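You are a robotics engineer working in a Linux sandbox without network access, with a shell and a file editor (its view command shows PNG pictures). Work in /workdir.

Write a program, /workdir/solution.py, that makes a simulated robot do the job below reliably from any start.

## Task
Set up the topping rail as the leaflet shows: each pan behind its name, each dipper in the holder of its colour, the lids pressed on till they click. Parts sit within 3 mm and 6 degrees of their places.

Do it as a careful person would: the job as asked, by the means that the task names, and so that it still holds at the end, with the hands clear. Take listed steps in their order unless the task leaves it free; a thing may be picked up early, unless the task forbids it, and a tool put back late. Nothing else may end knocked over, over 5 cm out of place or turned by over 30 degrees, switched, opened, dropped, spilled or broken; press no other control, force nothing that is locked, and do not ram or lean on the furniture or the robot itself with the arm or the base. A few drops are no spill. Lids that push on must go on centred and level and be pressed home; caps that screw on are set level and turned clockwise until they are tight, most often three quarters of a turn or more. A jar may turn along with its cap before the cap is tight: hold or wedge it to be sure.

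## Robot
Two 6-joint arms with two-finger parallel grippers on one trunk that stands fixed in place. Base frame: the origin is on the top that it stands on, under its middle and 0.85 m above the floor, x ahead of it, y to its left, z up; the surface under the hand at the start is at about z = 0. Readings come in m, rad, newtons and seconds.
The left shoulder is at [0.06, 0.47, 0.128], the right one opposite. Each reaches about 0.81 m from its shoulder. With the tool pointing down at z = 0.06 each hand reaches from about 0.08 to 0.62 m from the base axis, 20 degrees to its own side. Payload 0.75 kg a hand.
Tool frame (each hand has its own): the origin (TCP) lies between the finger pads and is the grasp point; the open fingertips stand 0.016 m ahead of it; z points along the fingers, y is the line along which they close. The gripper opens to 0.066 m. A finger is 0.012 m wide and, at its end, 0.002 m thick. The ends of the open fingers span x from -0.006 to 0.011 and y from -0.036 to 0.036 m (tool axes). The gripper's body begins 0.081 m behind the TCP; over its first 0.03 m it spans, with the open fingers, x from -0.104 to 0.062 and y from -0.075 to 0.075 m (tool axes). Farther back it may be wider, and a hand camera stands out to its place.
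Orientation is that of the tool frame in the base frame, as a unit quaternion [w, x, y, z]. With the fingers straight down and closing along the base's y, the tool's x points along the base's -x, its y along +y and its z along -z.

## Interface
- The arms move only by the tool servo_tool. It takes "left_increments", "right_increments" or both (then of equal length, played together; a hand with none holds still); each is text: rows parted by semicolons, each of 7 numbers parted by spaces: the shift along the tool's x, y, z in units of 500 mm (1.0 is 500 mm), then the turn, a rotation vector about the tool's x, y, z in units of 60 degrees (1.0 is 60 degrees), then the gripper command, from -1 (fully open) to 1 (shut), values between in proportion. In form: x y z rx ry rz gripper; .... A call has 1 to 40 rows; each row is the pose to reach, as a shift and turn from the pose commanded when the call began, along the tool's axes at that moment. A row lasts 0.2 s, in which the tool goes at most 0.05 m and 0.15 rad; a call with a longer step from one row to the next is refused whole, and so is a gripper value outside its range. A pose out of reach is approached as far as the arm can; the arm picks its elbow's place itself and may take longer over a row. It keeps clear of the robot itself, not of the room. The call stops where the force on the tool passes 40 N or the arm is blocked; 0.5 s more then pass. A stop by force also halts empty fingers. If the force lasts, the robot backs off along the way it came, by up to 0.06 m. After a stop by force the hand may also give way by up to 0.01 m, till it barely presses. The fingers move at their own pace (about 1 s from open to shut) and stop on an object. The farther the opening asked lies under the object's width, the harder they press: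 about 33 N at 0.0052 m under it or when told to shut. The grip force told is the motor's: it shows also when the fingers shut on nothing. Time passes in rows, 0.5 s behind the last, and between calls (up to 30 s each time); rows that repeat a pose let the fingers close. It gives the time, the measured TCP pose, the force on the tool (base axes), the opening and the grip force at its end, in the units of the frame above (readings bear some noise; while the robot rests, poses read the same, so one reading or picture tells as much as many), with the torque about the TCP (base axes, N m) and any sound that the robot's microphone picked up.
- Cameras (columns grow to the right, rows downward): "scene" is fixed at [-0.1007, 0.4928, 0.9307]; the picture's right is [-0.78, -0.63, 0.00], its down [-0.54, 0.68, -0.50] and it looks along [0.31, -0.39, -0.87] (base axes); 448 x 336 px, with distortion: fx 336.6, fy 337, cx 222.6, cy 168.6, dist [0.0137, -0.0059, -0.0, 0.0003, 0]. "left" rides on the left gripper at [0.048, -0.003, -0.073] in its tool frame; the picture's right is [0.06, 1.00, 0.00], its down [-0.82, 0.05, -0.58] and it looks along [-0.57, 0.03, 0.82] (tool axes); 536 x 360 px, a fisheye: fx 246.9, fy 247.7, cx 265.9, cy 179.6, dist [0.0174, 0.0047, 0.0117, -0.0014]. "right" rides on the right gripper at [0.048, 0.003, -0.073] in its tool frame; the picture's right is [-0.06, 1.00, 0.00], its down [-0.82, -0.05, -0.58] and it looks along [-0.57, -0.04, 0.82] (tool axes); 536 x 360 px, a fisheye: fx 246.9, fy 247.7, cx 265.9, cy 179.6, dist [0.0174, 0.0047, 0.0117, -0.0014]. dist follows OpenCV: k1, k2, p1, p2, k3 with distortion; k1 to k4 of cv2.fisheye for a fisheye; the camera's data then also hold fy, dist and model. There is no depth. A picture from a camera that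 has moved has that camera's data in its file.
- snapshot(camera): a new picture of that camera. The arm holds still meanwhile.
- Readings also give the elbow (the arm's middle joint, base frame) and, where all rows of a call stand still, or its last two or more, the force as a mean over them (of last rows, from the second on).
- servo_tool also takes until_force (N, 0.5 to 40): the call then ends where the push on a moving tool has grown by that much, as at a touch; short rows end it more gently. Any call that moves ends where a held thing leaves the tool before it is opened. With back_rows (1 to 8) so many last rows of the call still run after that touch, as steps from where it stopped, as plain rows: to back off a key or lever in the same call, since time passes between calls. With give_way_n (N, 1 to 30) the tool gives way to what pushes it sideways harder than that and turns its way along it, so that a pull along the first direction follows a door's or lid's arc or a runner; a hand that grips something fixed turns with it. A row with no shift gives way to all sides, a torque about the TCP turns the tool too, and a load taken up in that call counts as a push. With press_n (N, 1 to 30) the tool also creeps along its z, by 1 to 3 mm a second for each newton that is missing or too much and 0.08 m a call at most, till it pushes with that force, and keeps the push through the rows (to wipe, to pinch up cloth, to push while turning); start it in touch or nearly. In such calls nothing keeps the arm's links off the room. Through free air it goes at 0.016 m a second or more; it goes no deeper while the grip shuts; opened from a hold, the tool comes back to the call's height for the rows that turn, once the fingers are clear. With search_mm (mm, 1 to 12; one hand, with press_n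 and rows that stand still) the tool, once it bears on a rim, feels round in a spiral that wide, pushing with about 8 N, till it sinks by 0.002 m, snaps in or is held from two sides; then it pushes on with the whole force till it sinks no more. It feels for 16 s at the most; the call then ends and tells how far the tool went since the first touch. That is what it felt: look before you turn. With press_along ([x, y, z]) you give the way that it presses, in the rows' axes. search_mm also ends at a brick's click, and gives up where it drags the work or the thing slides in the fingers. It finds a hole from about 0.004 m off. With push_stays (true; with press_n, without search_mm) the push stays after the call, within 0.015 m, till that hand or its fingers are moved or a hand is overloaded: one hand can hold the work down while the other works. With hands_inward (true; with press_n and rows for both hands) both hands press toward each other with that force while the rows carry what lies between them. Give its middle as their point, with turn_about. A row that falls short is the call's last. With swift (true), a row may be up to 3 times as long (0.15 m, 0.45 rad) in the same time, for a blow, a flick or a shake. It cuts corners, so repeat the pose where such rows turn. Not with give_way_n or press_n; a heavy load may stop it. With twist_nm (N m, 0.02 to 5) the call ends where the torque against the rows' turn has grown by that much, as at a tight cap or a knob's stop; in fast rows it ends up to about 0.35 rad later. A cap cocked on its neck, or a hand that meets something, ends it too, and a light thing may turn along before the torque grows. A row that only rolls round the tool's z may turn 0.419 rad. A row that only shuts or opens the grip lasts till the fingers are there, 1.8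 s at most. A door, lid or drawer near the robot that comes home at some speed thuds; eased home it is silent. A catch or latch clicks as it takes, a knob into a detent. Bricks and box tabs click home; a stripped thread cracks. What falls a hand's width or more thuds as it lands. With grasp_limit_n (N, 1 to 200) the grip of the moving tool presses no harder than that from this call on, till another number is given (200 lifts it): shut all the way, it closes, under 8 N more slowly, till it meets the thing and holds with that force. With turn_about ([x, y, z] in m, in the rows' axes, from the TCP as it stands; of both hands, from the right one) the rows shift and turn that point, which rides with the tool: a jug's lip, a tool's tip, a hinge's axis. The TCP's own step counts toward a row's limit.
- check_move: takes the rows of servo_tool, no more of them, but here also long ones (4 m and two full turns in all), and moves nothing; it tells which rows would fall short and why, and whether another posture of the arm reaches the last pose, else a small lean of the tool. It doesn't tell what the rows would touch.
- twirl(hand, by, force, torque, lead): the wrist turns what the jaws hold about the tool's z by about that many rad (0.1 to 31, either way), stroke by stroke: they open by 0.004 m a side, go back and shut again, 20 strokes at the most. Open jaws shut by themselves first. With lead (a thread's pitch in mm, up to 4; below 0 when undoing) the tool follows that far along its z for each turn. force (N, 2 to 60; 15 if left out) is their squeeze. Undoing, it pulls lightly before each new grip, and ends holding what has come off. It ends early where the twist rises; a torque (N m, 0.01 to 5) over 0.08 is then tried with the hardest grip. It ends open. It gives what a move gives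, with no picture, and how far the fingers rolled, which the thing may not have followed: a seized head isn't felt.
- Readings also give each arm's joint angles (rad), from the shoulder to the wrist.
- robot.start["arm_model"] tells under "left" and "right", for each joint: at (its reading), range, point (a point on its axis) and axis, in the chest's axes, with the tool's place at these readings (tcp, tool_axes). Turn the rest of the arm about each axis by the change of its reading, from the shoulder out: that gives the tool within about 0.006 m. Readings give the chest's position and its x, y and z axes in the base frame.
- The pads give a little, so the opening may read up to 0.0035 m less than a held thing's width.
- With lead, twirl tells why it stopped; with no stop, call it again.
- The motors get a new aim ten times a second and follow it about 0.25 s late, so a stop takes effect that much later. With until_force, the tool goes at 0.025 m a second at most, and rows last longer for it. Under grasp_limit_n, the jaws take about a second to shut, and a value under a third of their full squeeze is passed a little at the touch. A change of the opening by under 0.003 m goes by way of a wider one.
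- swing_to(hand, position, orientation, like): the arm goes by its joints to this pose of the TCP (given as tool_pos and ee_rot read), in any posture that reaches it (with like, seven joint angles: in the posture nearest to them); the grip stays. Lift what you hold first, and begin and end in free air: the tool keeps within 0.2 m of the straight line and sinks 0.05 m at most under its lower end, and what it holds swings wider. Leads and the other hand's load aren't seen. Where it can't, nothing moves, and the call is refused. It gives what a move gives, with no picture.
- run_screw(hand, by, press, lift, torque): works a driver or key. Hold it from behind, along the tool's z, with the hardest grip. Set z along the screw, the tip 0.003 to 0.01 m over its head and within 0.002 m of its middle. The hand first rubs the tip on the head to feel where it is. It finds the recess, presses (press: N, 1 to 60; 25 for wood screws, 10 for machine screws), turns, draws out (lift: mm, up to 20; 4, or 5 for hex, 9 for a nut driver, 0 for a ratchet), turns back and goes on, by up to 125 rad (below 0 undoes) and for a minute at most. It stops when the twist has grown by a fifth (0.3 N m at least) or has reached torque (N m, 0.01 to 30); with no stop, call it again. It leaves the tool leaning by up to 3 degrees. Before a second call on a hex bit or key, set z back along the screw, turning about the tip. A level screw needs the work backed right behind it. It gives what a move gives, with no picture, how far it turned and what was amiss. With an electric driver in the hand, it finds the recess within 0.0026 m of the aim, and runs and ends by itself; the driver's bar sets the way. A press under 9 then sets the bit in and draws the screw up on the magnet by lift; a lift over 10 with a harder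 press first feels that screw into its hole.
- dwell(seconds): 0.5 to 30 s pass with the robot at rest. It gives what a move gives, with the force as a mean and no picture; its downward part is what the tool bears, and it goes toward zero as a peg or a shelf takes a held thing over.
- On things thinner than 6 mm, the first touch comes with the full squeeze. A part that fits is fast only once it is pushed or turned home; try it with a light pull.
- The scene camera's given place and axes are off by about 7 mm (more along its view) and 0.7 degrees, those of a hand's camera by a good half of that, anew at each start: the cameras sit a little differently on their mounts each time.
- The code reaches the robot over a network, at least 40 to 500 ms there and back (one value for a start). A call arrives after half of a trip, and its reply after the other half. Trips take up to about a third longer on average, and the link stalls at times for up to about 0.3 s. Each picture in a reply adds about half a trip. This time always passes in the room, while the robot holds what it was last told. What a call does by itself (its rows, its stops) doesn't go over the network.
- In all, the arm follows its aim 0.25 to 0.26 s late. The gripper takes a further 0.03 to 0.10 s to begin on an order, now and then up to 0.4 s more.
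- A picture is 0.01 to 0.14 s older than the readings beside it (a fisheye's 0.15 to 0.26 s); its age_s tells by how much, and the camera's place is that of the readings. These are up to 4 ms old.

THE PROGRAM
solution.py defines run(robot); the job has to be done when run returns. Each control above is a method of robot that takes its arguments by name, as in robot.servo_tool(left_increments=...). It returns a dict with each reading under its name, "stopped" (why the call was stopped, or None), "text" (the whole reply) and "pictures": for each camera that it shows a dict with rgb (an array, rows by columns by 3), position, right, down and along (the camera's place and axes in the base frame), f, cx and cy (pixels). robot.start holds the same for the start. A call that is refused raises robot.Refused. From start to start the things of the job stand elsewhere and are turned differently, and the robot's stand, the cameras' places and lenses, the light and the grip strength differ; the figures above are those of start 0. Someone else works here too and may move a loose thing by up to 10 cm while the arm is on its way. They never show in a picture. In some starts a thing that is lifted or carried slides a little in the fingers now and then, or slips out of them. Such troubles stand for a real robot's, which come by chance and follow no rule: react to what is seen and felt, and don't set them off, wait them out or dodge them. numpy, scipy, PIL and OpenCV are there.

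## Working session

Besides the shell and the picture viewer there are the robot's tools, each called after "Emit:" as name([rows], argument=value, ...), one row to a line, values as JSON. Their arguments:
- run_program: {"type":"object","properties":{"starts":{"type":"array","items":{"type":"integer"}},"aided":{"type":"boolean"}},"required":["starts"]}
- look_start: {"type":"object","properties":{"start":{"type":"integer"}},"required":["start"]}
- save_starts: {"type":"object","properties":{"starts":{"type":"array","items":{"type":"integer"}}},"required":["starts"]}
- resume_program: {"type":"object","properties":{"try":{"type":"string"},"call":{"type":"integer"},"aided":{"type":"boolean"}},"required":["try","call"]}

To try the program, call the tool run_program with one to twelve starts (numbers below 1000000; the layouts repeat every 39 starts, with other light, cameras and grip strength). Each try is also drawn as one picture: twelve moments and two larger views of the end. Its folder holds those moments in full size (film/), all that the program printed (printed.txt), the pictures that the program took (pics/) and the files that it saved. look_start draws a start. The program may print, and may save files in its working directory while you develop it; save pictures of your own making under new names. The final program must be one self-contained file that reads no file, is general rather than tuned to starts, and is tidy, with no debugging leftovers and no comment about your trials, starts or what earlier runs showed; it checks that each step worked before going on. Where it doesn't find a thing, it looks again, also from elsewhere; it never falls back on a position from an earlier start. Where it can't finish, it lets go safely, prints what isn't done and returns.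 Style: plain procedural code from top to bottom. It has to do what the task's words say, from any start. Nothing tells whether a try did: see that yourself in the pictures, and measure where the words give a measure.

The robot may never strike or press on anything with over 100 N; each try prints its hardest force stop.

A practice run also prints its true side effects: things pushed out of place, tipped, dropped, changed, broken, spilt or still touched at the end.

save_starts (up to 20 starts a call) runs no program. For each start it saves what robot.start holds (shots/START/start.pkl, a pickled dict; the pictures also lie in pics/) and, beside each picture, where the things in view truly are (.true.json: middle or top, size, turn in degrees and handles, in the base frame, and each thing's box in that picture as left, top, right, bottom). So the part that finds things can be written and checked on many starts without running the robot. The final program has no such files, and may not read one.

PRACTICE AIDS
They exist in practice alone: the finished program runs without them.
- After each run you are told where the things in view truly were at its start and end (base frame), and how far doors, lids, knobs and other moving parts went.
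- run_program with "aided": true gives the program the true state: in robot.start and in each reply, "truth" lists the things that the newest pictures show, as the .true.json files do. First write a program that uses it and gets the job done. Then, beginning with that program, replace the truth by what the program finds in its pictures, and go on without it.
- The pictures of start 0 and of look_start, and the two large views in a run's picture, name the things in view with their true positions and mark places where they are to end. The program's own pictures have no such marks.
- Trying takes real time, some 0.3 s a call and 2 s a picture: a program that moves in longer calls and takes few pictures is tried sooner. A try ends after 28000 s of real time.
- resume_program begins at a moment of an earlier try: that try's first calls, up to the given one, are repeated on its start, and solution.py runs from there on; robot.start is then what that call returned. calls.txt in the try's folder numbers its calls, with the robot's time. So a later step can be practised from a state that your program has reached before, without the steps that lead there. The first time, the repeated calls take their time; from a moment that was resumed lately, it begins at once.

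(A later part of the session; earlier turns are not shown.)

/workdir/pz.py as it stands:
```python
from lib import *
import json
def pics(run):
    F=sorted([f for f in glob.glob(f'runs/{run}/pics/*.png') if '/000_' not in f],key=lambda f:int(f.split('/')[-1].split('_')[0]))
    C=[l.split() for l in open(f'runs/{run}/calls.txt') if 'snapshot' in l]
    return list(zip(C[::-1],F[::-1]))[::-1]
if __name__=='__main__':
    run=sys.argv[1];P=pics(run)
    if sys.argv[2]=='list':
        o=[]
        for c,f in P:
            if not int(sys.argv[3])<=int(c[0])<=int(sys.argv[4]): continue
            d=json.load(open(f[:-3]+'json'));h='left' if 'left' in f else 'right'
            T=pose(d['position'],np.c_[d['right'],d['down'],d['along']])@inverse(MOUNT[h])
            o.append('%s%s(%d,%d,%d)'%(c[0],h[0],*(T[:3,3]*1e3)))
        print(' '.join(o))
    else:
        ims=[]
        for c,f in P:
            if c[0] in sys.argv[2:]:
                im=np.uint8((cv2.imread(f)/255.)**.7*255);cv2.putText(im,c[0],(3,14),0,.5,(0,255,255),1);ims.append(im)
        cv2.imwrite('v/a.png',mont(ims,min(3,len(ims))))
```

```bash
cd /workdir && cat src/b_arm.py src/f_move.py; cat harness.py
```

```text
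# ---------------------------------------------------------------- the arms
# An arm's errors are 17 numbers: six joint offsets, the camera's step on its mount (six),
# and the shift (three) and tilt (two) of the arm's foot.

SHOULDER = {hand: np.array([0.06, 0.47 * SIDE[hand], 0.128]) for hand in HANDS}
UPPER_ARM, FOREARM, WRIST_TO_TCP = np.array([0.05955, 0.0, 0.3]), 0.3, 0.1998
JOINT_LOW = np.array([-3.054, -1.815, 0.035, -3.054, -1.832, -3.054])
JOINT_HIGH = np.array([3.054, 1.221, 3.106, 3.054, 2.199, 3.054])
ERROR_SIZES = np.array([15, 6, 5, 50, 40, 40, 4, 3.5, 5, 5, 5, 3, 6, 3, 1, 4, 7]) * 1e-3
MOUNT = {hand: pose((0.0479, -0.003 * SIDE[hand], -0.073),
                    spin(2, -0.0605 * SIDE[hand]) @ spin(1, -0.6126) @ spin(2, np.pi / 2)) for hand in HANDS}


def elbow_and_tool(hand, joints):
    turn = -SIDE[hand]
    upper = spin(2, turn * joints[0]) @ spin(1, joints[1])
    fore = upper @ spin(1, joints[2])
    axes = fore @ spin(2, turn * joints[3]) @ spin(1, joints[4]) @ spin(2, turn * joints[5])
    elbow = SHOULDER[hand] + upper @ UPPER_ARM
    return elbow, pose(elbow + FOREARM * fore[:, 2] + WRIST_TO_TCP * axes[:, 2], axes)


def tool_at(hand, joints):
    return elbow_and_tool(hand, joints)[1]


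def joints_at(hand, T):
    """Elbow-up joint angles for a tool pose; the arm is straight where the pose is out of reach."""
    turn, upper = -SIDE[hand], np.linalg.norm(UPPER_ARM)
    wrist = T[:3, 3] - WRIST_TO_TCP * T[:3, 2] - SHOULDER[hand]
    bend = np.arccos(np.clip((wrist @ wrist - upper ** 2 - FOREARM ** 2) / (2 * upper * FOREARM), -1, 1))
    crank, waist = np.arctan2(UPPER_ARM[0], UPPER_ARM[2]), np.arctan2(wrist[1], wrist[0])
    shoulder = (np.arctan2(np.hypot(*wrist[:2]), wrist[2]) - crank
                - np.arctan2(FOREARM * np.sin(bend), upper + FOREARM * np.cos(bend)))
    M = (spin(2, waist) @ spin(1, shoulder + bend + crank)).T @ T[:3, :3]
    return np.array([turn * waist, shoulder, bend + crank, turn * np.arctan2(M[1, 2], M[0, 2]),
                     np.arccos(np.clip(M[2, 2], -1, 1)), turn * np.arctan2(M[2, 1], -M[2, 0])])


def footing(hand, errors):
    return nudged(pose(SHOULDER[hand]), np.r_[errors[12:], 0]) @ pose(-SHOULDER[hand])


def true_tool(hand, joints, errors):
    return footing(hand, errors) @ tool_at(hand, joints + errors[:6])


def true_mount(hand, errors):
    return nudged(MOUNT[hand], errors[6:12])


def true_camera(hand, joints, errors):
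    return true_tool(hand, joints, errors) @ true_mount(hand, errors)


def motor_joints(hand, T, errors):
    """What the motors have to read for the tool to be truly at T."""
    return joints_at(hand, inverse(footing(hand, errors)) @ T) - errors[:6]


# A finger's cross sections: z, least x, greatest x, inner y and outer y (from the tip's inner face).
FINGER = np.array([[0.016, -0.0035, 0.0085, 0.0003, 0.002], [0.0, -0.009, 0.012, 0.0018, 0.0085],
                   [-0.02, -0.016, 0.016, 0.0038, 0.018], [-0.03, -0.02, 0.02, 0.0048, 0.022],
                   [-0.05, -0.028, 0.029, 0.0068, 0.026], [-0.075, -0.028, 0.029, 0.0075, 0.026]])
FINGERTIP, WIDEST = 0.016, 0.066


def finger_points(opening, side, levels=14):
    z = np.linspace(FINGERTIP, FINGER[-1, 0], levels)
    x0, x1, y0, y1 = (np.interp(-z, -FINGER[:, 0], FINGER[:, k]) for k in (1, 2, 3, 4))
    return np.vstack([np.c_[x, side * (opening / 2 + y), z] for x in (x0, (x0 + x1) / 2, x1) for y in (y0, y1)])


# ---------------------------------------------------------------- room for the hand

HAND_BODY = np.vstack([shell(*box(*size)) for size in (
    (0.032, 0.076, -0.108, -0.078, 0.002), (0.028, 0.03, -0.15, -0.11, -0.01),
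    (0.032, 0.024, -0.135, -0.083, -0.073), (0.014, 0.012, -0.097, -0.069, 0.048))])
PARKED = {hand: pose((0.27, 0.47 * SIDE[hand], 0.27), pointing(0)) for hand in HANDS}
COUNTER = (pose(), *box(2, 2, -1, 0))


def column(x, y, radius, top):
    return [(flat(x, y, 0, yaw), *box(radius, 0.414 * radius, 0, top)) for yaw in np.arange(4) * np.pi / 4]


# The robot's own mast and posts, and with them the flat plates that the posts stand on.
POSTS = (column(0, 0, 0.046, 0.06) + [(pose(), *box(0.14, 0.03, 0, 1.0, -0.112))]
         + [part for hand in HANDS for part in column(*SHOULDER[hand][:2], 0.06, 0.15)])
BODY = POSTS + [part for hand in HANDS for part in column(*SHOULDER[hand][:2], 0.1, 0.02)]


def stacked(solids):
    """Boxes as arrays of axes, middles and half sizes."""
    return (np.array([T[:3, :3] for T, _, _ in solids]), np.array([carry(T, (a + b) / 2) for T, a, b in solids]),
            np.array([(b - a) / 2 for _, a, b in solids]))


def distances(points, boxes):
    """Each point's distance from the nearest box (below zero inside); far boxes count as 0.07 m away."""
    axes, middles, halves = boxes
    low, high = points.min(0), points.max(0)
    reach = (np.abs(axes) @ halves[..., None])[..., 0] + (high - low) / 2 + 0.07
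    near = (np.abs(middles - (low + high) / 2) < reach).all(1)
    beyond = np.abs((points - middles[near, None]) @ axes[near]) - halves[near, None]
    return (np.linalg.norm(np.maximum(beyond, 0), axis=2) + np.minimum(beyond.max(2), 0)).min(0, initial=0.07)


def boxes_of(job, sort, but=None):
    """The solid or the opaque boxes of all things but one."""
    return [(thing["pose"], *part) for thing in job["things"] if thing is not but for part in thing["shape"][sort]]


def obstacles(job, hand, but=None):
    """Everything but one thing that this hand must keep off, with the other arm parked."""
    solids = [COUNTER, (pose(), *box(0.22, 0.085, 0.13, 0.7, 0.16, -0.47 * SIDE[hand]))] + BODY
    return stacked(solids + boxes_of(job, "solid", but))


def fingers_at(T, opening):
    return carry(T, np.vstack([finger_points(opening, side) for side in (-1, 1)]))


def finger_room(T, opening, boxes):
    return distances(fingers_at(T, opening), boxes).min()


def foot_room(hand, T, opening):
    """How far the fingers are from the room about the arm's foot that the robot keeps them out of."""
    points = fingers_at(T, opening)
    return np.linalg.norm(points[points[:, 2] < 0.095, :2] - SHOULDER[hand][:2], axis=1).min(initial=1) - 0.111


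def arm_room(job, hand, T, boxes):
    """Clearance of the hand's body, the wrist and the forearm."""
    elbow = elbow_and_tool(hand, motor_joints(hand, T, job["errors"][hand]))[0]
    wrist = carry(T, [0, 0, -WRIST_TO_TCP])
    links = np.vstack([carry(T, [0, 0, -0.17]), np.linspace(wrist, elbow, 9)[:7]])
    return min(distances(carry(T, HAND_BODY), boxes).min(), distances(links, boxes).min() - 0.033)


def strain(job, hand, T, spare=0.0):
    """How awkward a pose is for the arm: 0 when easy, infinite when the joints haven't so much to spare."""
    joints = motor_joints(hand, T, job["errors"][hand])
    to_limits = np.minimum(joints - JOINT_LOW, JOINT_HIGH - joints).min()
    slack = min(to_limits - 0.03, (joints[2] - 0.4) / 2, joints[4] - 0.2)
    return np.inf if slack < spare else 4 * max(0.0, 1 - joints[2]) ** 2 + max(0.0, 0.7 - joints[4])


# ---------------------------------------------------------------- ways

def polar(job, hand, T):
    """A pose as bearing and distance from the shoulder, height, roll (the wrist's way round) and lean."""
    x, y = T[:2, 3] - SHOULDER[hand][:2]
    M, bearing = T[:3, :3] @ pointing(0), np.arctan2(y, x)
    wrist = SIDE[hand] * motor_joints(hand, T, job["errors"][hand])[5]
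    roll = wrist + (yaw_of(M) - bearing - wrist + np.pi) % (2 * np.pi) - np.pi
    return np.r_[bearing, np.hypot(x, y), T[2, 3], roll, Rotation.from_matrix(spin(2, -yaw_of(M)) @ M).as_rotvec()[:2]]


def from_polar(hand, p):
    place = np.r_[SHOULDER[hand][:2] + p[1] * np.array([np.cos(p[0]), np.sin(p[0])]), p[2]]
    return pose(place, spin(2, p[0] + p[3]) @ Rotation.from_rotvec([p[4], p[5], 0]).as_matrix() @ pointing(0))


def way_through(hand, stops, stride=0.03):
    way = []
    for a, b in zip(stops, stops[1:]):
        d = b - a
        rows = max(np.linalg.norm([d[0] * max(a[1], b[1]), d[1], d[2]]) / stride,
                   np.linalg.norm([d[0] + d[3], d[4], d[5]]) / 0.125, abs(d[3]) / 0.15)
        way += [from_polar(hand, p) for p in np.linspace(a, b, int(np.ceil(rows)) + 1)[1:]]
    return way or [from_polar(hand, stops[-1])]


def detours(ends, hang):
    """Stops to try between two polar poses: straight up and over, then none, then others drawn at random."""
    for height, radius in product((0.108, 0.135, 0.16, 0.19), (1.0, 0.5, 0.44)):
        yield [np.r_[p[0], min(p[1], radius), max(p[2], height + hang), p[3:]] for p in ends]
    yield []
    random = np.random.default_rng(0)
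    for _ in range(300):
        height, radius, stops = random.uniform(0.1, 0.2) + hang, random.uniform(0.35, 0.7), []
        for p in ends:
            aside = p + random.normal(0, 1, 6) * [0.03, 0.015, 0, 0.05, 0.05, 0.05]
            aside[2] += random.uniform(0, 0.8) * max(0.0, height - p[2])
            stops.append([aside, np.r_[aside[0], min(aside[1], radius), max(p[2], height), aside[3:]]])
        yield stops[0] + stops[1][::-1]


def find_way(job, hand, start, goal, boxes, opening, load=None):
    """Poses from start to goal that keep clear, with the load's points (tool frame) too; None if there are none."""
    def room(T):
        gaps = [arm_room(job, hand, T, boxes), finger_room(T, opening, boxes)]
        return min(gaps if load is None else gaps + [distances(carry(T, load), boxes).min()])

    def safety(T):
        wanted = min(0.018, *(there + 0.2 * np.linalg.norm(T[:3, 3] - end[:3, 3]) for end, there in rooms))
        return (room(T) - touching) / (wanted - touching) if strain(job, hand, T) < np.inf else 0.0

    rooms = [(T, room(T)) for T in (start, goal)]
    touching = min(0.0, *(there - 0.002 for _, there in rooms))
    ends = [polar(job, hand, T) for T in (start, goal)]
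    hang = FINGERTIP + 0.025
    if load is not None:
        hang = max(FINGERTIP, *(T[2, 3] - carry(T, load)[:, 2].min() for T in (start, goal)))
    best, best_way = 0.3, None
    for stops in detours(ends, hang):
        way, least = way_through(hand, ends[:1] + stops + ends[1:]), 0.9
        for T in way:
            least = min(least, safety(T))
            if least <= best:
                break
        if least > best:
            best, best_way = least, way
        if best == 0.9:
            break
    note("way", hand, len(stops), best) if best < 0.9 else None #dbg
    return best_way


# ---------------------------------------------------------------- moving
# The joints sag and stick. So each is aimed beyond its goal: by its sag, by its friction in the direction in which
# it last went (its heading), and by a trim that is learnt anew at each place of work.

LOADS = {"pack": 0.7, "bar": 0.4, "pan": 1.0, "lid": 0.2, "dipper": 0.25}
HOP, LEAST_HOP = 0.024, np.array([6, 22, 20, 9, 15, 8]) * 1e-3
EASING = (1, 1, 0.7, 0.45, 0.26, 0.12, 0.035, 0, 0)


class Trouble(Exception):
    """A step that didn't work."""


def call(job, control, **arguments):
    try:
        reply = getattr(job["robot"], control)(**arguments)
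    except job["robot"].Refused as refusal:
        raise Trouble(f"the robot refused: {refusal}") from None
    job["reading"].update(reply)
    job["heard"] += str(reply.get("heard", ""))
    note("heard", job["robot"].count, reply["heard"]) if "heard" in reply else None #dbg
    return reply


def read_pose(job, hand):
    w, x, y, z = job["reading"][hand + "_ee_rot"]
    return pose(job["reading"][hand + "_tool_pos"], Rotation.from_quat([x, y, z, w]).as_matrix())


def read_joints(job, hand):
    return joints_at(hand, nudged(read_pose(job, hand), job["offset"][hand]))


def read_opening(job, hand):
    return job["reading"][hand + "_grip_width"]


def tool_now(job, hand):
    return true_tool(hand, read_joints(job, hand), job["errors"][hand])


def start_afresh(job, hand):
    """Takes the arm's readings as what it was last told."""
    job["aim"][hand], job["goal"][hand] = read_pose(job, hand), tool_now(job, hand)
    job["joints"][hand], job["heading"][hand] = read_joints(job, hand), np.zeros(6)


def rows_text(job, hand, poses, opening):
    """The rows for servo_tool or check_move; their turns run on smoothly, also past half a turn."""
    grip, rows, last = np.clip(1 - 2 * opening / WIDEST, -1, 1), [], np.zeros(3)
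    for T in poses:
        shift, turn = gap(inverse(job["aim"][hand]) @ T, pose()).reshape(2, 3)
        last = min((turn, turn - 2 * np.pi * unit(turn)), key=lambda other: np.linalg.norm(other - last))
        rows.append(" ".join(f"{v:.5f}" for v in (*shift / 0.5, *np.degrees(last) / 60, grip)))
    return {hand + "_increments": ";".join(rows)}


def in_reach(job, hand, way, opening):
    """Asks the robot whether the hand can go this way from where it is."""
    rows = rows_text(job, hand, [tool_at(hand, motor_joints(hand, T, job["errors"][hand])) for T in way], opening)
    text = call(job, "check_move", **rows)["text"]
    note("REACH", len(way), text[:12], text[text.find("("):][:100]) if "short" in text else None #dbg
    return "short" not in text


def play(job, hand, aims):
    """Sends the motors through these poses."""
    rows, last = [], job["aim"][hand]
    for aim in aims:
        step = gap(aim, last)
        count = int(max(np.linalg.norm(step[:3]) / 0.048, np.linalg.norm(step[3:]) / 0.145)) + 1
        rows += [nudged(last, step * (k + 1) / count) for k in range(count)]
        last = aim
    for first in range(0, len(rows), 20):
        reply = call(job, "servo_tool", **rows_text(job, hand, rows[first:first + 20], job["opening"][hand]))
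        job["aim"][hand] = rows[first:first + 20][-1]
        if reply["stopped"] or "out of reach" in reply["text"]:
            note("STOP", job["robot"].count, hand, reply["stopped"], [line for line in reply["text"].splitlines() if "out of reach" in line]) #dbg
            start_afresh(job, hand)
            raise Trouble(f"the {hand} arm was stopped: {reply['stopped'] or 'out of reach'}")


def lead(job, hand, joints):
    load = LOADS[job["held"][hand]["kind"]] if job["held"][hand] else 0.0
    reach = np.linalg.norm((carry(tool_at(hand, joints), [0, 0, -0.12]) - SHOULDER[hand])[:2])
    sag = np.array([0, 0.01 - (0.035 + 0.018 * load) * reach, -0.002 - 0.008 * load, 0, 0, 0])
    friction = np.array([0.003, 0.004 + 0.014 * reach + 0.003 * load, 0.006 + 0.002 * load, 0.003, 0.004, 0.004])
    return sag + job["heading"][hand] * friction + job["trim"][hand]


def drive(job, hand, rows, goal):
    """Takes the joints through these rows of angles, which end with the tool at goal."""
    aims = []
    for joints in rows:
        job["heading"][hand] = np.clip(job["heading"][hand] + (joints - job["joints"][hand]) / 0.0015, -1, 1)
        job["joints"][hand] = joints
        aims.append(tool_at(hand, joints + lead(job, hand, joints)))
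    job["goal"][hand] = goal
    play(job, hand, aims)


def follow(job, hand, way):
    drive(job, hand, [motor_joints(hand, T, job["errors"][hand]) for T in way], way[-1])


def size_of(step):
    return max(np.linalg.norm(step[:3]), 0.12 * np.linalg.norm(step[3:]))


def eased(start, goal):
    """Poses on the straight line to goal, ever closer together."""
    step = gap(start, goal)
    count = int(np.sqrt(size_of(step) / 0.00045)) + 1
    return [nudged(goal, step * (k / count) ** 2) for k in range(count - 1, 0, -1)] + [goal, goal]


def slide(job, hand, goal):
    follow(job, hand, eased(job["goal"][hand], goal))


def miss_of(T, goal):
    """How far a pose is from goal, with less regard to its height."""
    step = gap(goal, T)
    return max(np.linalg.norm(step[:2]), 0.25 * abs(step[2]), 0.07 * np.linalg.norm(step[3:]))


def settle(job, hand, goal, within, tries=4):
    """Comes down onto goal, each time from the same side and with a better trim, until the tool is there."""
    joints, above = (motor_joints(hand, T, job["errors"][hand]) for T in (goal, raised(goal, HOP)))
    hop = job["side"][hand] * np.maximum(job["side"][hand] * (above - joints), LEAST_HOP)
    for attempt in range(tries):
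        step = gap(job["goal"][hand], raised(goal, HOP))
        count = int(size_of(step) / 0.017)
        way = [nudged(raised(goal, HOP), step * k / (count + 1)) for k in range(count, 0, -1)]
        rows = [motor_joints(hand, T, job["errors"][hand]) for T in way]
        drive(job, hand, rows + [joints + share * hop for share in EASING], goal)
        note("  settle", job["robot"].count, gap(goal, tool_now(job, hand)) * 1e3, (joints - read_joints(job, hand)) * 1e3) #dbg
        correction = np.clip(joints - read_joints(job, hand), -0.015, 0.015)
        if job["reading"][hand + "_force"][2] > 11 and gap(tool_now(job, hand), goal)[2] > 0.0035:
            raise Trouble(f"the {hand} hand bears on something")
        if miss_of(tool_now(job, hand), goal) < within:
            return
        job["trim"][hand] = np.clip(job["trim"][hand] + (0.6 if attempt else 0.9) * correction, -0.03, 0.03)
    if miss_of(tool_now(job, hand), goal) > 0.004:
        raise Trouble(f"the {hand} hand doesn't get to its goal")


def set_opening(job, hand, opening):
    job["opening"][hand] = opening
    play(job, hand, [job["aim"][hand]] * 2)


def park(job, hand):
    if job["goal"][hand] is not PARKED[hand]:
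        go(job, hand, PARKED[hand])


def go(job, hand, goal):
    """Takes a hand to a pose round whatever is in the way, after parking the other one."""
    if goal is not PARKED[hand]:
        park(job, OTHER[hand])
    held = job["held"][hand]
    load = carry(held["in_hand"], held["shape"]["hull"]) if held else None
    way = find_way(job, hand, job["goal"][hand], goal, obstacles(job, hand, held), read_opening(job, hand), load)
    if way is None:
        raise Trouble(f"no free way for the {hand} hand")
    joints, above = (motor_joints(hand, T, job["errors"][hand]) for T in (goal, raised(goal, 0.001)))
    job["side"][hand], job["trim"][hand] = np.where(above < joints, -1, 1), np.zeros(6)
    last = gap(([job["goal"][hand]] + way)[-2], goal)
    follow(job, hand, way[:-1] + [nudged(goal, share * last) for share in (0.4, 0.12)] + [goal, goal])
    note("  went", job["robot"].count, gap(goal, tool_now(job, hand)) * 1e3) if held else None #dbg


def rise(job, hand, height):
    """Lifts the hand straight up by height, or as far as it easily gets."""
    lifts = [raised(job["goal"][hand], share * height) for share in (1, 0.8, 0.6, 0.4, 0.2)]
    slide(job, hand, next((T for T in lifts if strain(job, hand, T, 0.02) < np.inf), job["goal"][hand]))


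def look(job, hand):
    picture = call(job, "snapshot", camera=hand)["pictures"][hand]
    view = make_view(picture, hand, read_opening(job, hand), job["errors"][hand])
    offset = gap(tool_at(hand, view["joints"]), read_pose(job, hand))
    job["offset"][hand] = 0.7 * job["offset"][hand] + 0.3 * offset
    view["call"] = job["robot"].count #dbg
    return view


# ================= development harness
import pickle, time, traceback, os
np.set_printoptions(precision=1, suppress=True, linewidth=220)
NOTES, SEENLOG = [], []
def note(*a):
    NOTES.append(" ".join(str(x) for x in a))
    open("notes.txt", "a").write(NOTES[-1] + "\n")
real_print = print
def print(*a):
    (note if str(a[0]).startswith("Trying") else real_print)(*a)
def seen(view, thing, T):
    SEENLOG.append((view["call"], view["camera"], (thing["kind"], thing["colour"]), T))
def checkpoint(job, tag, extra=None):
    STATES[job["robot"].count] = (tag, pickle.dumps(({k: (v if k != "reading" else {a: b for a, b in v.items() if a != "pictures"}) for k, v in job.items() if k not in ("robot", "trays")}, extra)))
    if "trays" in job: STATES["trays"] = np.packbits(job["trays"] == 0), job["trays"].shape
STATES, WALL = {}, {}
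class Tap:
    def __init__(s, robot, count=0):
        s.r, s.start, s.Refused, s.count, s.log = robot, robot.start, robot.Refused, count, []
        s.keep("start", {}, robot.start)
    def keep(s, name, k, r):
        r = dict(r); r["pictures"] = {c: {a: b for a, b in p.items() if a != "rgb"} for c, p in r.get("pictures", {}).items()}
        s.log.append((s.count, name, k, r))
    def __getattr__(s, name):
        def f(**k):
            t = time.time(); r = getattr(s.r, name)(**k); WALL[name] = WALL.get(name, 0) + time.time() - t; s.count += 1; s.keep(name, k, r)
            return {a: b for a, b in r.items() if a != "truth"}
        return f
real_run = run
def run(robot):
    tap = Tap(robot, RESUME[1] if RESUME else 0); t0 = time.process_time()
    try:
        if RESUME:
            S = pickle.load(open("/workdir/runs/%s/states.pkl" % RESUME[0], "rb"))
            job, extra = pickle.loads(S[RESUME[1]][1]); job["robot"] = tap; job.setdefault("in_vain", [])
            job["trays"] = CELL * cv2.distanceTransform(1 - np.unpackbits(S["trays"][0])[:np.prod(S["trays"][1])].reshape(S["trays"][1]), cv2.DIST_L2, 5)
            for h in HANDS:
                if np.allclose(job["goal"][h], PARKED[h]): job["goal"][h] = PARKED[h]
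            for t in job["things"]: t["shape"] = SHAPES[t["kind"], t["colour"]]
            resumed(job, extra)
        else:
            real_run(tap)
    except Exception:
        note(traceback.format_exc()); print(traceback.format_exc()[-300:])
    finally:
        note("calls", tap.count, "cpu %.0f" % (time.process_time() - t0), "MB", __import__("resource").getrusage(0).ru_maxrss >> 10, {k: round(v) for k, v in WALL.items()})
        open("notes.txt", "w").write("\n".join(NOTES) + "\n")
        pickle.dump(tap.log, open("log.pkl", "wb")); pickle.dump(SEENLOG, open("seen.pkl", "wb")); pickle.dump(STATES, open("states.pkl", "wb"))
RESUME = None
```

```bash
cd /workdir && export OMP_NUM_THREADS=1 OPENBLAS_NUM_THREADS=1 && python pz.py 028_start223 324 330 356 411 445 459; ls -d runs/*_start{28,67,106,145,184,223} 2>/dev/null
```

```text
runs/007_start67
runs/015_start67
runs/017_start67
runs/019_start67
runs/027_start184
runs/028_start223
```

View /workdir/v/a.png

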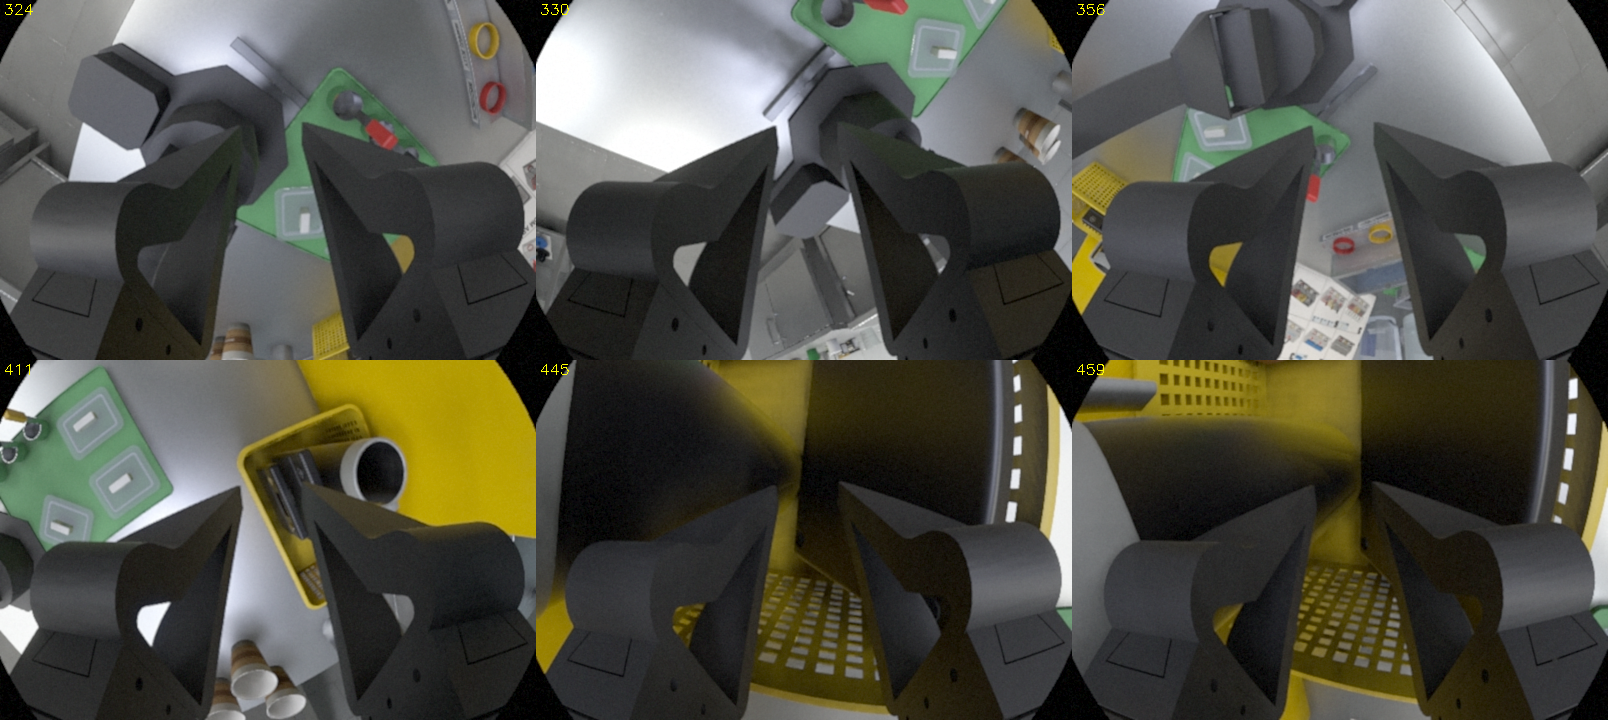

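```bash
cd /workdir && export OMP_NUM_THREADS=1 OPENBLAS_NUM_THREADS=1; cat lib.py; cat src/e_find.py; grep -n "REACH\|MOVE bar\|STOP" runs/019_start67/notes.txt runs/027_start184/notes.txt | cut -c1-260 | head -30; cat exp7.py | head -30
```

```text
import pickle,glob,time,sys
import kin,data,ba
from mont import mont
for f in sorted(glob.glob('src/*.py')): exec(compile(open(f).read(),f,'exec'))
np.set_printoptions(precision=2,suppress=True,linewidth=200)
def key_of(t):
    n=t['name']
    if 'pitcher' in n or not any(k in n for k in ('rail','pan','ice pack','support bar','dipper')): return None
    if 'leaflet' in n: return ('leaflet',None)
    if 'lid' in n: return ('lid',None)
    if 'pan' in n: return ('pan',{'t':'black','m':'yellow','r':'red'}[n[0]])
    return ({'topping rail':'rail','ice pack':'pack','support bar':'bar','dipper':'dipper'}[n],None)
def truth_pose(t):
    T=flat(t['centre'][0],t['centre'][1],t['foot_top_z'][0],np.radians(t['yaw']));return T@pose({'pack':(-.003,0,0),'dipper':(0,-.002,0),'leaflet':(0,-.0965,0)}.get(key_of(t)[0],(0,0,0)))
def truths(V):
    O=[]
    for v in V:
        for t in v['truth'] or []:
            if key_of(t) and all(np.linalg.norm(truth_pose(t)[:3,3]-o[1][:3,3])>.005 for o in O): O.append((key_of(t),truth_pose(t)))
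    return O
def draw(view,items,scale=2,others=()):
    im=cv2.resize(np.uint8((view['rgb'][...,::-1]/255.)**.7*255),None,fx=scale,fy=scale,interpolation=cv2.INTER_CUBIC)
    for (shape,T),c in zip(items,[(0,255,0),(0,0,255),(255,255,0),(255,0,255)]*9):
        for a in visible_edges(view,shape,T,list(others))[1]: cv2.circle(im,tuple(np.int32(np.round((a+.5)*scale-.5))),1,c,-1)
    return im
def note(*a):
    if VERB: print(*a)
VERB=True
# ---------------------------------------------------------------- finding things from above
# Pictures are laid onto level planes over the counter; a shape's marks are then slid over these maps.

CELL, DIRECTIONS, MARGIN = 0.002, 12, 125
MAP_X, MAP_Y = np.arange(-0.06, 0.72, CELL), np.arange(-0.76, 0.66, CELL)


def edge_layers(image, grain):
    """Edge strength (0 to 1) of a map for each direction of the edge."""
    dx, dy = (cv2.Sobel(image, cv2.CV_32F, k, 1 - k, scale=0.125) for k in (0, 1))
    xx, xy, yy = (cv2.blur((a * b).mean(2), (3, 3)) for a, b in ((dx, dx), (dx, dy), (dy, dy)))
    angle = (np.arange(DIRECTIONS, dtype=np.float32) * np.pi / DIRECTIONS)[:, None, None]
    across = np.sqrt(np.abs(xx * np.sin(angle) ** 2 - xy * np.sin(2 * angle) + yy * np.cos(angle) ** 2))
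    strength = np.maximum(across - 1.5 * np.roll(across, DIRECTIONS // 2, 0) - 0.5 * grain, 0)
    return strength / (strength + 1.0)


def map_of(views, name, z, others):
    """The mean of the views' edges or of one colour (0 to 255), laid onto the plane at height z."""
    total = np.zeros((DIRECTIONS if name == "edge" else 1, len(MAP_X), len(MAP_Y)), np.float32)
    weights = np.full(total.shape[1:], 0.03, np.float32)
    for view in views:
        eye = view["camera"][:3, 3]
        window = tuple(slice(*np.searchsorted(axis, [at - 0.3, at + 0.3])) for axis, at in zip((MAP_X, MAP_Y), eye))
        points = np.stack(np.broadcast_arrays(MAP_X[window[0], None], MAP_Y[window[1]], z), -1)
        pixels, few = to_pixels(view, view["camera"], points), points[::4, ::4]
        open_to_view = ~shadowed(eye, few.reshape(-1, 3), others).reshape(few.shape[:2])
        weight = look_up(view["clear"], pixels) * cv2.resize(open_to_view.astype(np.float32), points.shape[1::-1])
        weight = cv2.erode(weight, np.ones((3, 3))) * ((eye[2] - z) / np.linalg.norm(points - eye, axis=2)) ** 6
        if name == "edge":
            layers = edge_layers(look_up(softened(view["rgb"]), pixels), view["grain"])
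        else:
            layers = look_up(colour_maps(view["rgb"])[name], pixels)
        total[(slice(None),) + window] += layers * weight
        weights[window] += weight
    layers = [cv2.convertScaleAbs(cv2.GaussianBlur(layer / weights, (0, 0), 0.7), alpha=255) for layer in total]
    return np.pad(layers, ((0, 0), (MARGIN, MARGIN), (MARGIN, MARGIN)))


def candidates(views, marks, others, maps, count, yaws=range(0, 360, 4), level=0.003):
    """The best places for a set of marks, as (merit, pose), best first. maps keeps the maps made so far."""
    best = np.full((len(MAP_X), len(MAP_Y)), -1, np.float32)
    best_yaw = np.zeros_like(best)
    for yaw in np.radians(yaws):
        merit, turn = np.zeros_like(best), spin(2, yaw)
        for name, rows, weight in marks:
            part = np.zeros_like(best)
            for row in rows:
                key = (name, round(row[2] + level, 3))
                if key not in maps:
                    maps[key] = map_of(views, *key, others)
                i, j = MARGIN + np.round((turn @ row[:3])[:2] / CELL).astype(int)
                angle = yaw + np.arctan2(row[4], row[3]) if name == "edge" else 0.0
                layer = round(angle / np.pi * DIRECTIONS) % DIRECTIONS
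                part += maps[key][layer, i:i + len(MAP_X), j:j + len(MAP_Y)]
            merit += part * np.float32(weight / len(rows) / 255)
        best_yaw[merit > best] = yaw
        best = np.maximum(best, merit)
    found = []
    for _ in range(count):
        i, j = np.unravel_index(best.argmax(), best.shape)
        found.append((best[i, j], flat(MAP_X[i], MAP_Y[j], level, best_yaw[i, j])))
        best[np.hypot(MAP_X[:, None] - MAP_X[i], MAP_Y - MAP_Y[j]) < 0.03] = -1
    return found


runs/019_start67/notes.txt:205:MOVE bar right call 246 [ 211.6 -370.4    5.9] to [-45.   27.3  71. ] tool [ 0.  -2.5 20. ] [ 0.  0. -1.] bank -20
runs/019_start67/notes.txt:236:MOVE bar right call 281 [  65.5 -346.7   -1.2] to [45.  27.3 71. ] tool [  0.  -18.2  20.4] [-0.  -0.2 -1. ] bank -26

# deliberate drop in transit, to practise the recovery
DROP = {}
real_follow, real_go, real_do_step = follow, go, do_step
def go(job, hand, goal):
    DROP["going"] = True
    try: return real_go(job, hand, goal)
    finally: DROP["going"] = False
def follow(job, hand, way):
    if not job["held"][hand]: return real_follow(job, hand, way)
    if "kind" not in DROP:
        rng = np.random.default_rng(int(abs(job["rail"]["pose"][0, 3] * 1e6)))
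        DROP.update(kind=rng.choice(["pack", "pack", "bar"]), nth=int(rng.integers(2)), share=min(1.0, rng.uniform(0.4, 1.1)), done=False)
    held = job["held"][hand]
    if DROP.get("going") and held and held["kind"] == DROP["kind"] and not DROP["done"]:
        if DROP["nth"] == 0:
            DROP["done"] = True
            real_follow(job, hand, way[:max(1, int(DROP["share"] * (len(way) - 3)))])
            note("DROP", job["robot"].count, DROP, gap(on_rail(job, tool_now(job, hand) @ held["in_hand"]), pose()) * [1e3, 1e3, 1e3, 57, 57, 57])
            set_opening(job, hand, min(WIDEST, held["grip"]["width"] + 0.008)); set_opening(job, hand, 0.0)
            start_afresh(job, hand)
            raise Trouble("it was dropped for practice")
        DROP["nth"] -= 1
    real_follow(job, hand, way)
def do_step(job, kind):
    if DROP.get("done"): return False
    ok = real_do_step(job, kind); note("RESULT", kind, ok, job["robot"].count)
    return ok
```

```bash
cd /workdir && cat src/c_shapes.py | sed -n 1,202p
```

```text
# ---------------------------------------------------------------- shapes
# A shape's edges are rows of: point, direction, the normals of the two faces that meet there
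# (zero on see-through things), the edge's rounding, and 1 where it shows only as an outline.

def edge_rows(points, along, first=(0, 0, 0), second=(0, 0, 0), rounding=0.0, outline_only=0):
    n = len(points)
    vectors = [np.broadcast_to(np.asarray(v, float), (n, 3)) for v in (points, along, first, second)]
    return np.c_[np.hstack(vectors), np.full(n, rounding), np.full(n, outline_only)]


def line(a, b, step=0.004, **faces):
    a, b = np.array(a, float), np.array(b, float)
    n = max(2, int(round(np.linalg.norm(b - a) / step)))
    return edge_rows(a + (b - a) * (np.arange(n)[:, None] + 0.5) / n, unit(b - a), **faces)


def circle(x, y, z, radius, cap=0, wall=0, outline_only=0, n=24):
    """cap and wall give the signs of the flat face's and the round face's normals."""
    angle = (np.arange(n) + 0.5) * 2 * np.pi / n
    out = np.c_[np.cos(angle), np.sin(angle), np.zeros(n)]
    return edge_rows([x, y, z] + radius * out, np.cross(UP, out), cap * UP, wall * out, 0.0, outline_only)


def rounded_frame(a, b, radius, z, step=0.004):
    rows = []
    for k in range(4):
        R = spin(2, k * np.pi / 2)
        u, v = (a, b) if k % 2 == 0 else (b, a)
        rows.append(line(R @ [u, radius - v, z], R @ [u, v - radius, z], step))
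        rows.append(circle(*(R @ [u - radius, v - radius, z]), radius, n=12)[3 * k:3 * k + 3])
    return np.vstack(rows)


def box_edges(low, high, rounding=0.0, step=0.004, outline_only=0):
    ends, rows = (np.array(low) + rounding, np.array(high) - rounding), []
    for k in range(3):
        i, j = (k + 1) % 3, (k + 2) % 3
        for u in (0, 1):
            for v in (0, 1):
                a, b = ends[0].copy(), ends[1].copy()
                a[i] = b[i] = ends[u][i]
                a[j] = b[j] = ends[v][j]
                rows.append(line(a, b, np.broadcast_to(step, 3)[k], first=np.eye(3)[i] * (2 * u - 1),
                                 second=np.eye(3)[j] * (2 * v - 1), rounding=rounding, outline_only=outline_only))
    return np.vstack(rows)


def bevelled_edges(low, high, bevel, step):
    """The edges of a box on which each face meets a bevel."""
    rows, sharp = [], box_edges(low + bevel, high - bevel, 0.0, step)
    points, along, first, second = (sharp[:, k:k + 3] for k in (0, 3, 6, 9))
    for face in (first, second):
        rows.append(edge_rows(points + bevel * face, along, face, unit(first + second)))
    return np.vstack(rows)


def patch(half_x, half_y, z, x=0.0, y=0.0, count=(4, 5)):
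    u, v = np.meshgrid(np.linspace(-half_x, half_x, count[0]), np.linspace(-half_y, half_y, count[1]))
    return np.c_[x + u.ravel(), y + v.ravel(), np.full(u.size, z)]


def box(half_x, half_y, bottom, top, x=0.0, y=0.0):
    return np.array([x - half_x, y - half_y, bottom]), np.array([x + half_x, y + half_y, top])


def shell(low, high, step=0.016):
    axes = [np.linspace(a, b, max(2, int(np.ceil((b - a) / step)) + 1)) for a, b in zip(low, high)]
    grid = np.stack(np.meshgrid(*axes), -1).reshape(-1, 3)
    return grid[((grid == low) | (grid == high)).any(1)]


# The rail's frame: x runs along it from the black holder to the red one, y from the holders to the well.
RIM, FLOOR, LEDGE, WELL_Y, HOLDER_Y, POCKET_X, POCKET_FLOOR = 0.085, 0.006, 0.022, 0.0273, -0.0602, 0.045, 0.071
SLOT_X = {"black": -0.09, "yellow": 0.0, "red": 0.09}
PACK_X, PAN_SEAT, LID_SEAT = 0.0626, 0.0355, 0.0465
FLANGE, PLATE, GRIP_Y = 0.0525, 0.008, 0.0174


def rail_shape():
    end, inner_end, wall, inner_wall, front = 0.1404, 0.1287, 0.0606, 0.0485, -0.0882
    rows = [line([-end, front, z], [end, front, z], 0.009) for z in (0, LEDGE)]
    rows.append(line([-end, WELL_Y + wall, 0], [end, WELL_Y + wall, 0], 0.012))
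    for s in (-1, 1):
        outside, inside, lip = WELL_Y + s * wall, WELL_Y + s * inner_wall, WELL_Y + s * 0.0574
        rows += [line([-end, outside, RIM], [end, outside, RIM], 0.005),
                 line([-inner_end, inside, FLOOR], [inner_end, inside, FLOOR], 0.012),
                 line([s * end, WELL_Y - wall, RIM], [s * end, WELL_Y + wall, RIM], 0.005),
                 line([s * inner_end, WELL_Y - inner_wall, RIM], [s * inner_end, WELL_Y + inner_wall, RIM], 0.005),
                 line([s * inner_end, WELL_Y - inner_wall, FLOOR], [s * inner_end, WELL_Y + inner_wall, FLOOR], 0.01),
                 line([s * end, front, LEDGE], [s * end, WELL_Y - wall, LEDGE], 0.007),
                 line([s * end, front, 0], [s * end, WELL_Y + wall, 0], 0.012),
                 line([s * end, WELL_Y - wall, LEDGE], [s * end, WELL_Y - wall, RIM], 0.008),
                 line([s * end, WELL_Y + wall, 0], [s * end, WELL_Y + wall, RIM], 0.01)]
        stops = [-inner_end, -POCKET_X - 0.0075, -POCKET_X + 0.0075, POCKET_X - 0.0075, POCKET_X + 0.0075, inner_end]
        for k in range(5):
            y = lip if k % 2 else inside
            rows.append(line([stops[k], y, RIM], [stops[k + 1], y, RIM], 0.005))
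        rows += [line([x, inside, RIM], [x, lip, RIM], 0.003) for x in stops[1:5]]
    for x in SLOT_X.values():
        rows += [circle(x, HOLDER_Y, z, radius, cap, side, 1)
                 for z, cap in ((0.034, 1), (LEDGE, -1)) for radius, side in ((0.024, 1), (0.021, -1))]
    walls = [box(end, (wall - inner_wall) / 2, 0, RIM, y=WELL_Y + s * (wall + inner_wall) / 2) for s in (-1, 1)]
    walls += [box((end - inner_end) / 2, wall, 0, RIM, s * (end + inner_end) / 2, WELL_Y) for s in (-1, 1)]
    walls += [box(end, 0.0275, 0, LEDGE, y=-0.0607), box(end, wall, 0, FLOOR, y=WELL_Y)]
    edges = np.vstack(rows)
    marks = [("edge", edges[edges[:, 2] == z][::3], weight) for z, weight in ((RIM, 1.0), (LEDGE, 0.5))]
    marks += [(colour, circle(SLOT_X[colour], HOLDER_Y, 0.027, 0.0225, n=12), 0.2) for colour in ("red", "yellow")]
    return {"edges": edges, "opaque": walls, "solid": walls + [box(0.115, 0.024, 0, 0.034, y=HOLDER_Y)], "marks": marks}


def leaflet_shape():
    """An easel: the origin is the middle of the sheet's lower edge, and it leans back along y."""
    corners = np.array([[-0.21, 0.135, 0.265], [-0.21, 0, 0], [0.21, 0, 0], [0.21, 0.135, 0.265]])
    fronts = np.r_[np.arange(0, 0.08, 0.008), 0.08, 0.1, 0.12, 0.14]
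    steps = [box(0.212, 0.1 - y / 2, 0, 1.97 * back, y=0.1 + y / 2) for y, back in zip(fronts, fronts[1:])]
    sheet = np.vstack([patch(0.2, 0, z, y=z / 1.97, count=(12, 1)) for z in (0.012, 0.055)])
    beside = np.vstack([patch(0.2, 0, 0.012, y=-0.02, count=(8, 1)), patch(0.228, 0.01, 0.012, count=(2, 4))])
    return {"edges": np.vstack([line(a, b, 0.008) for a, b in zip(corners, corners[1:])]), "opaque": steps[2::2],
            "solid": steps, "marks": [("edge", line(corners[1], corners[2], 0.012), 0.6), ("paper", sheet, 0.6),
                                      ("paper", beside, -0.5)]}


def pack_shape():
    body, cap = box(0.0545, 0.0268, 0, 0.022), box(0.003, 0.006, 0.005, 0.017, 0.057)
    return {"edges": box_edges(*body, 0.004, outline_only=1), "opaque": [box(0.052, 0.024, 0.002, 0.02)],
            "solid": [body, cap], "length": np.array([1, 0, 0]),
            "marks": [("edge", rounded_frame(0.054, 0.026, 0.004, 0.019, 0.008), 0.3),
                      ("blue", patch(0.049, 0.022, 0.019, count=(7, 4)), 0.8),
                      ("blue", rounded_frame(0.066, 0.039, 0.01, 0.019, 0.02), -0.5)]}


def bar_shape():
    body = box(0.007, 0.057, 0, 0.014)
    sides = [np.vstack([line([x, -0.057, z], [x, 0.057, z], 0.008) for x in (-0.007, 0.007)]) for z in (0, 0.012)]
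    ends = np.vstack([line([-0.006, y, 0.012], [0.006, y, 0.012]) for y in (-0.057, 0.057)])
    beyond = np.vstack([line([x, s * 0.065, 0.012], [x, s * 0.085, 0.012], 0.007)
                        for x in (-0.007, 0.007) for s in (-1, 1)])
    middle = patch(0.002, 0.05, 0.012, count=(2, 6))
    return {"edges": bevelled_edges(*body, 0.0008, (0.0016, 0.005, 0.004)),
            "opaque": [box(0.0064, 0.0564, 0.0006, 0.0134)], "solid": [body], "length": np.array([0, 1, 0]),
            "marks": [("edge", sides[0], 0.4), ("edge", sides[1], 0.8), ("edge", ends, 0.3), ("edge", beyond, -0.5),
                      ("green", middle, -0.5), ("blue", middle, -0.5)]}


def pan_shape(colour):
    flange, food = (0.0443, 0.0543, 0.014, FLANGE), (0.0314, 0.0414, 0.0065, 0.03)
    return {"edges": np.vstack([rounded_frame(*flange), rounded_frame(*food)]),
            "opaque": [box(0.029, 0.039, 0.003, 0.026)], "solid": [box(0.0443, 0.0543, 0, 0.053)],
            "marks": [("edge", rounded_frame(*flange, 0.01), 0.4), ("edge", rounded_frame(*food, 0.01), 0.3),
                      (colour, patch(0.026, 0.036, 0.03, count=(5, 6)), 0.8),
                      (colour, rounded_frame(0.046, 0.056, 0.01, 0.03, 0.02), -0.6)]}


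def lid_shape():
    plate, plug, handle = (0.0441, 0.0541, 0.014), (0.0339, 0.0439, 0.008), box(0.0064, 0.0193, PLATE, 0.0273)
    rows = [rounded_frame(*plate, PLATE), rounded_frame(*plug, 0.0058), box_edges(*handle, 0.0003, 0.003)]
    return {"edges": np.vstack(rows), "opaque": [handle], "solid": [box(0.0441, 0.0541, 0, PLATE + 0.001), handle],
            "marks": [("edge", rounded_frame(*plate, PLATE, 0.01), 0.6),
                      ("edge", rounded_frame(*plug, PLATE, 0.01), 0.3),
                      ("edge", rounded_frame(0.0065, 0.0195, 0.001, 0.027, 0.006), 0.3),
                      ("white", patch(0.003, 0.016, 0.027, count=(2, 6)), 0.3),
                      ("white", rounded_frame(0.022, 0.034, 0.005, 0.027, 0.015), -0.2)]}


def fallen_dipper(colour):
    """The marks of a dipper that lies on the back of its handle, and its pose among them."""
    sides = [line([s * x, a, z], [s * x, b, z], 0.006) for s in (-1, 1)
             for x, a, b, z in ((0.0185, -0.057, -0.028, 0.019), (0.007, -0.022, 0.057, 0.007))]
    around = np.vstack([patch(0.017, 0.017, 0.007, y=0.035, count=(2, 4)),
                        patch(0.004, 0.01, 0.007, y=-0.005, count=(2, 2))])
    marks = [("edge", np.vstack(sides), 0.8), (colour, patch(0.003, 0.017, 0.007, y=0.035, count=(2, 6)), 0.7),
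             (colour, around, -0.4)]
    return marks, pose((0, -0.058, 0.0188), spin(0, np.radians(-87.5)))


def dipper_shape(colour):
    grip = box(0.0076, 0.005, 0.0712, 0.1153, y=GRIP_Y)
    rows = [circle(0, 0, 0.0297, 0.0183, 1, 1), circle(0, 0, 0.0005, 0.0188, -1, 1, 1),
            box_edges(*grip, 0.0022, 0.003, 1)]
    rows += [line([x, GRIP_Y, 0.035], [x, GRIP_Y, 0.068]) for x in (-0.0064, 0.0064)]
    heights = (0.085, 0.105)
    on_grip = np.vstack([patch(0.003, 0.001, z, y=GRIP_Y, count=(3, 2)) for z in heights])
    around = np.vstack([circle(0, GRIP_Y, z, 0.025, n=8) for z in heights])
    return {"edges": np.vstack(rows),
            "opaque": [box(0.006, 0.004, 0.073, 0.113, y=GRIP_Y), box(0.013, 0.013, 0, 0.027)],
            "solid": [box(0.019, 0.019, 0, 0.03), box(0.0095, 0.008, 0.03, 0.1153, y=GRIP_Y)],
            "marks": [("edge", circle(0, 0, 0.03, 0.0183), 0.8), (colour, on_grip, 0.7), (colour, around, -0.4)],
            "fallen": [fallen_dipper(colour)]}


SHAPES = {("rail", None): rail_shape(), ("leaflet", None): leaflet_shape(), ("pack", None): pack_shape(),
          ("bar", None): bar_shape(), ("lid", None): lid_shape(),
          **{("pan", colour): pan_shape(colour) for colour in SLOT_X},
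          **{("dipper", colour): dipper_shape(colour) for colour in SLOT_X}}
for entry in SHAPES.values():
    entry["hull"] = np.vstack([shell(low, high, 0.02) for low, high in entry["solid"]])
    entry["core"] = np.vstack([shell(0.8 * low + 0.2 * high, 0.2 * low + 0.8 * high, 0.02)
                               for low, high in entry["solid"] if max(high - low) > 0.02])
```

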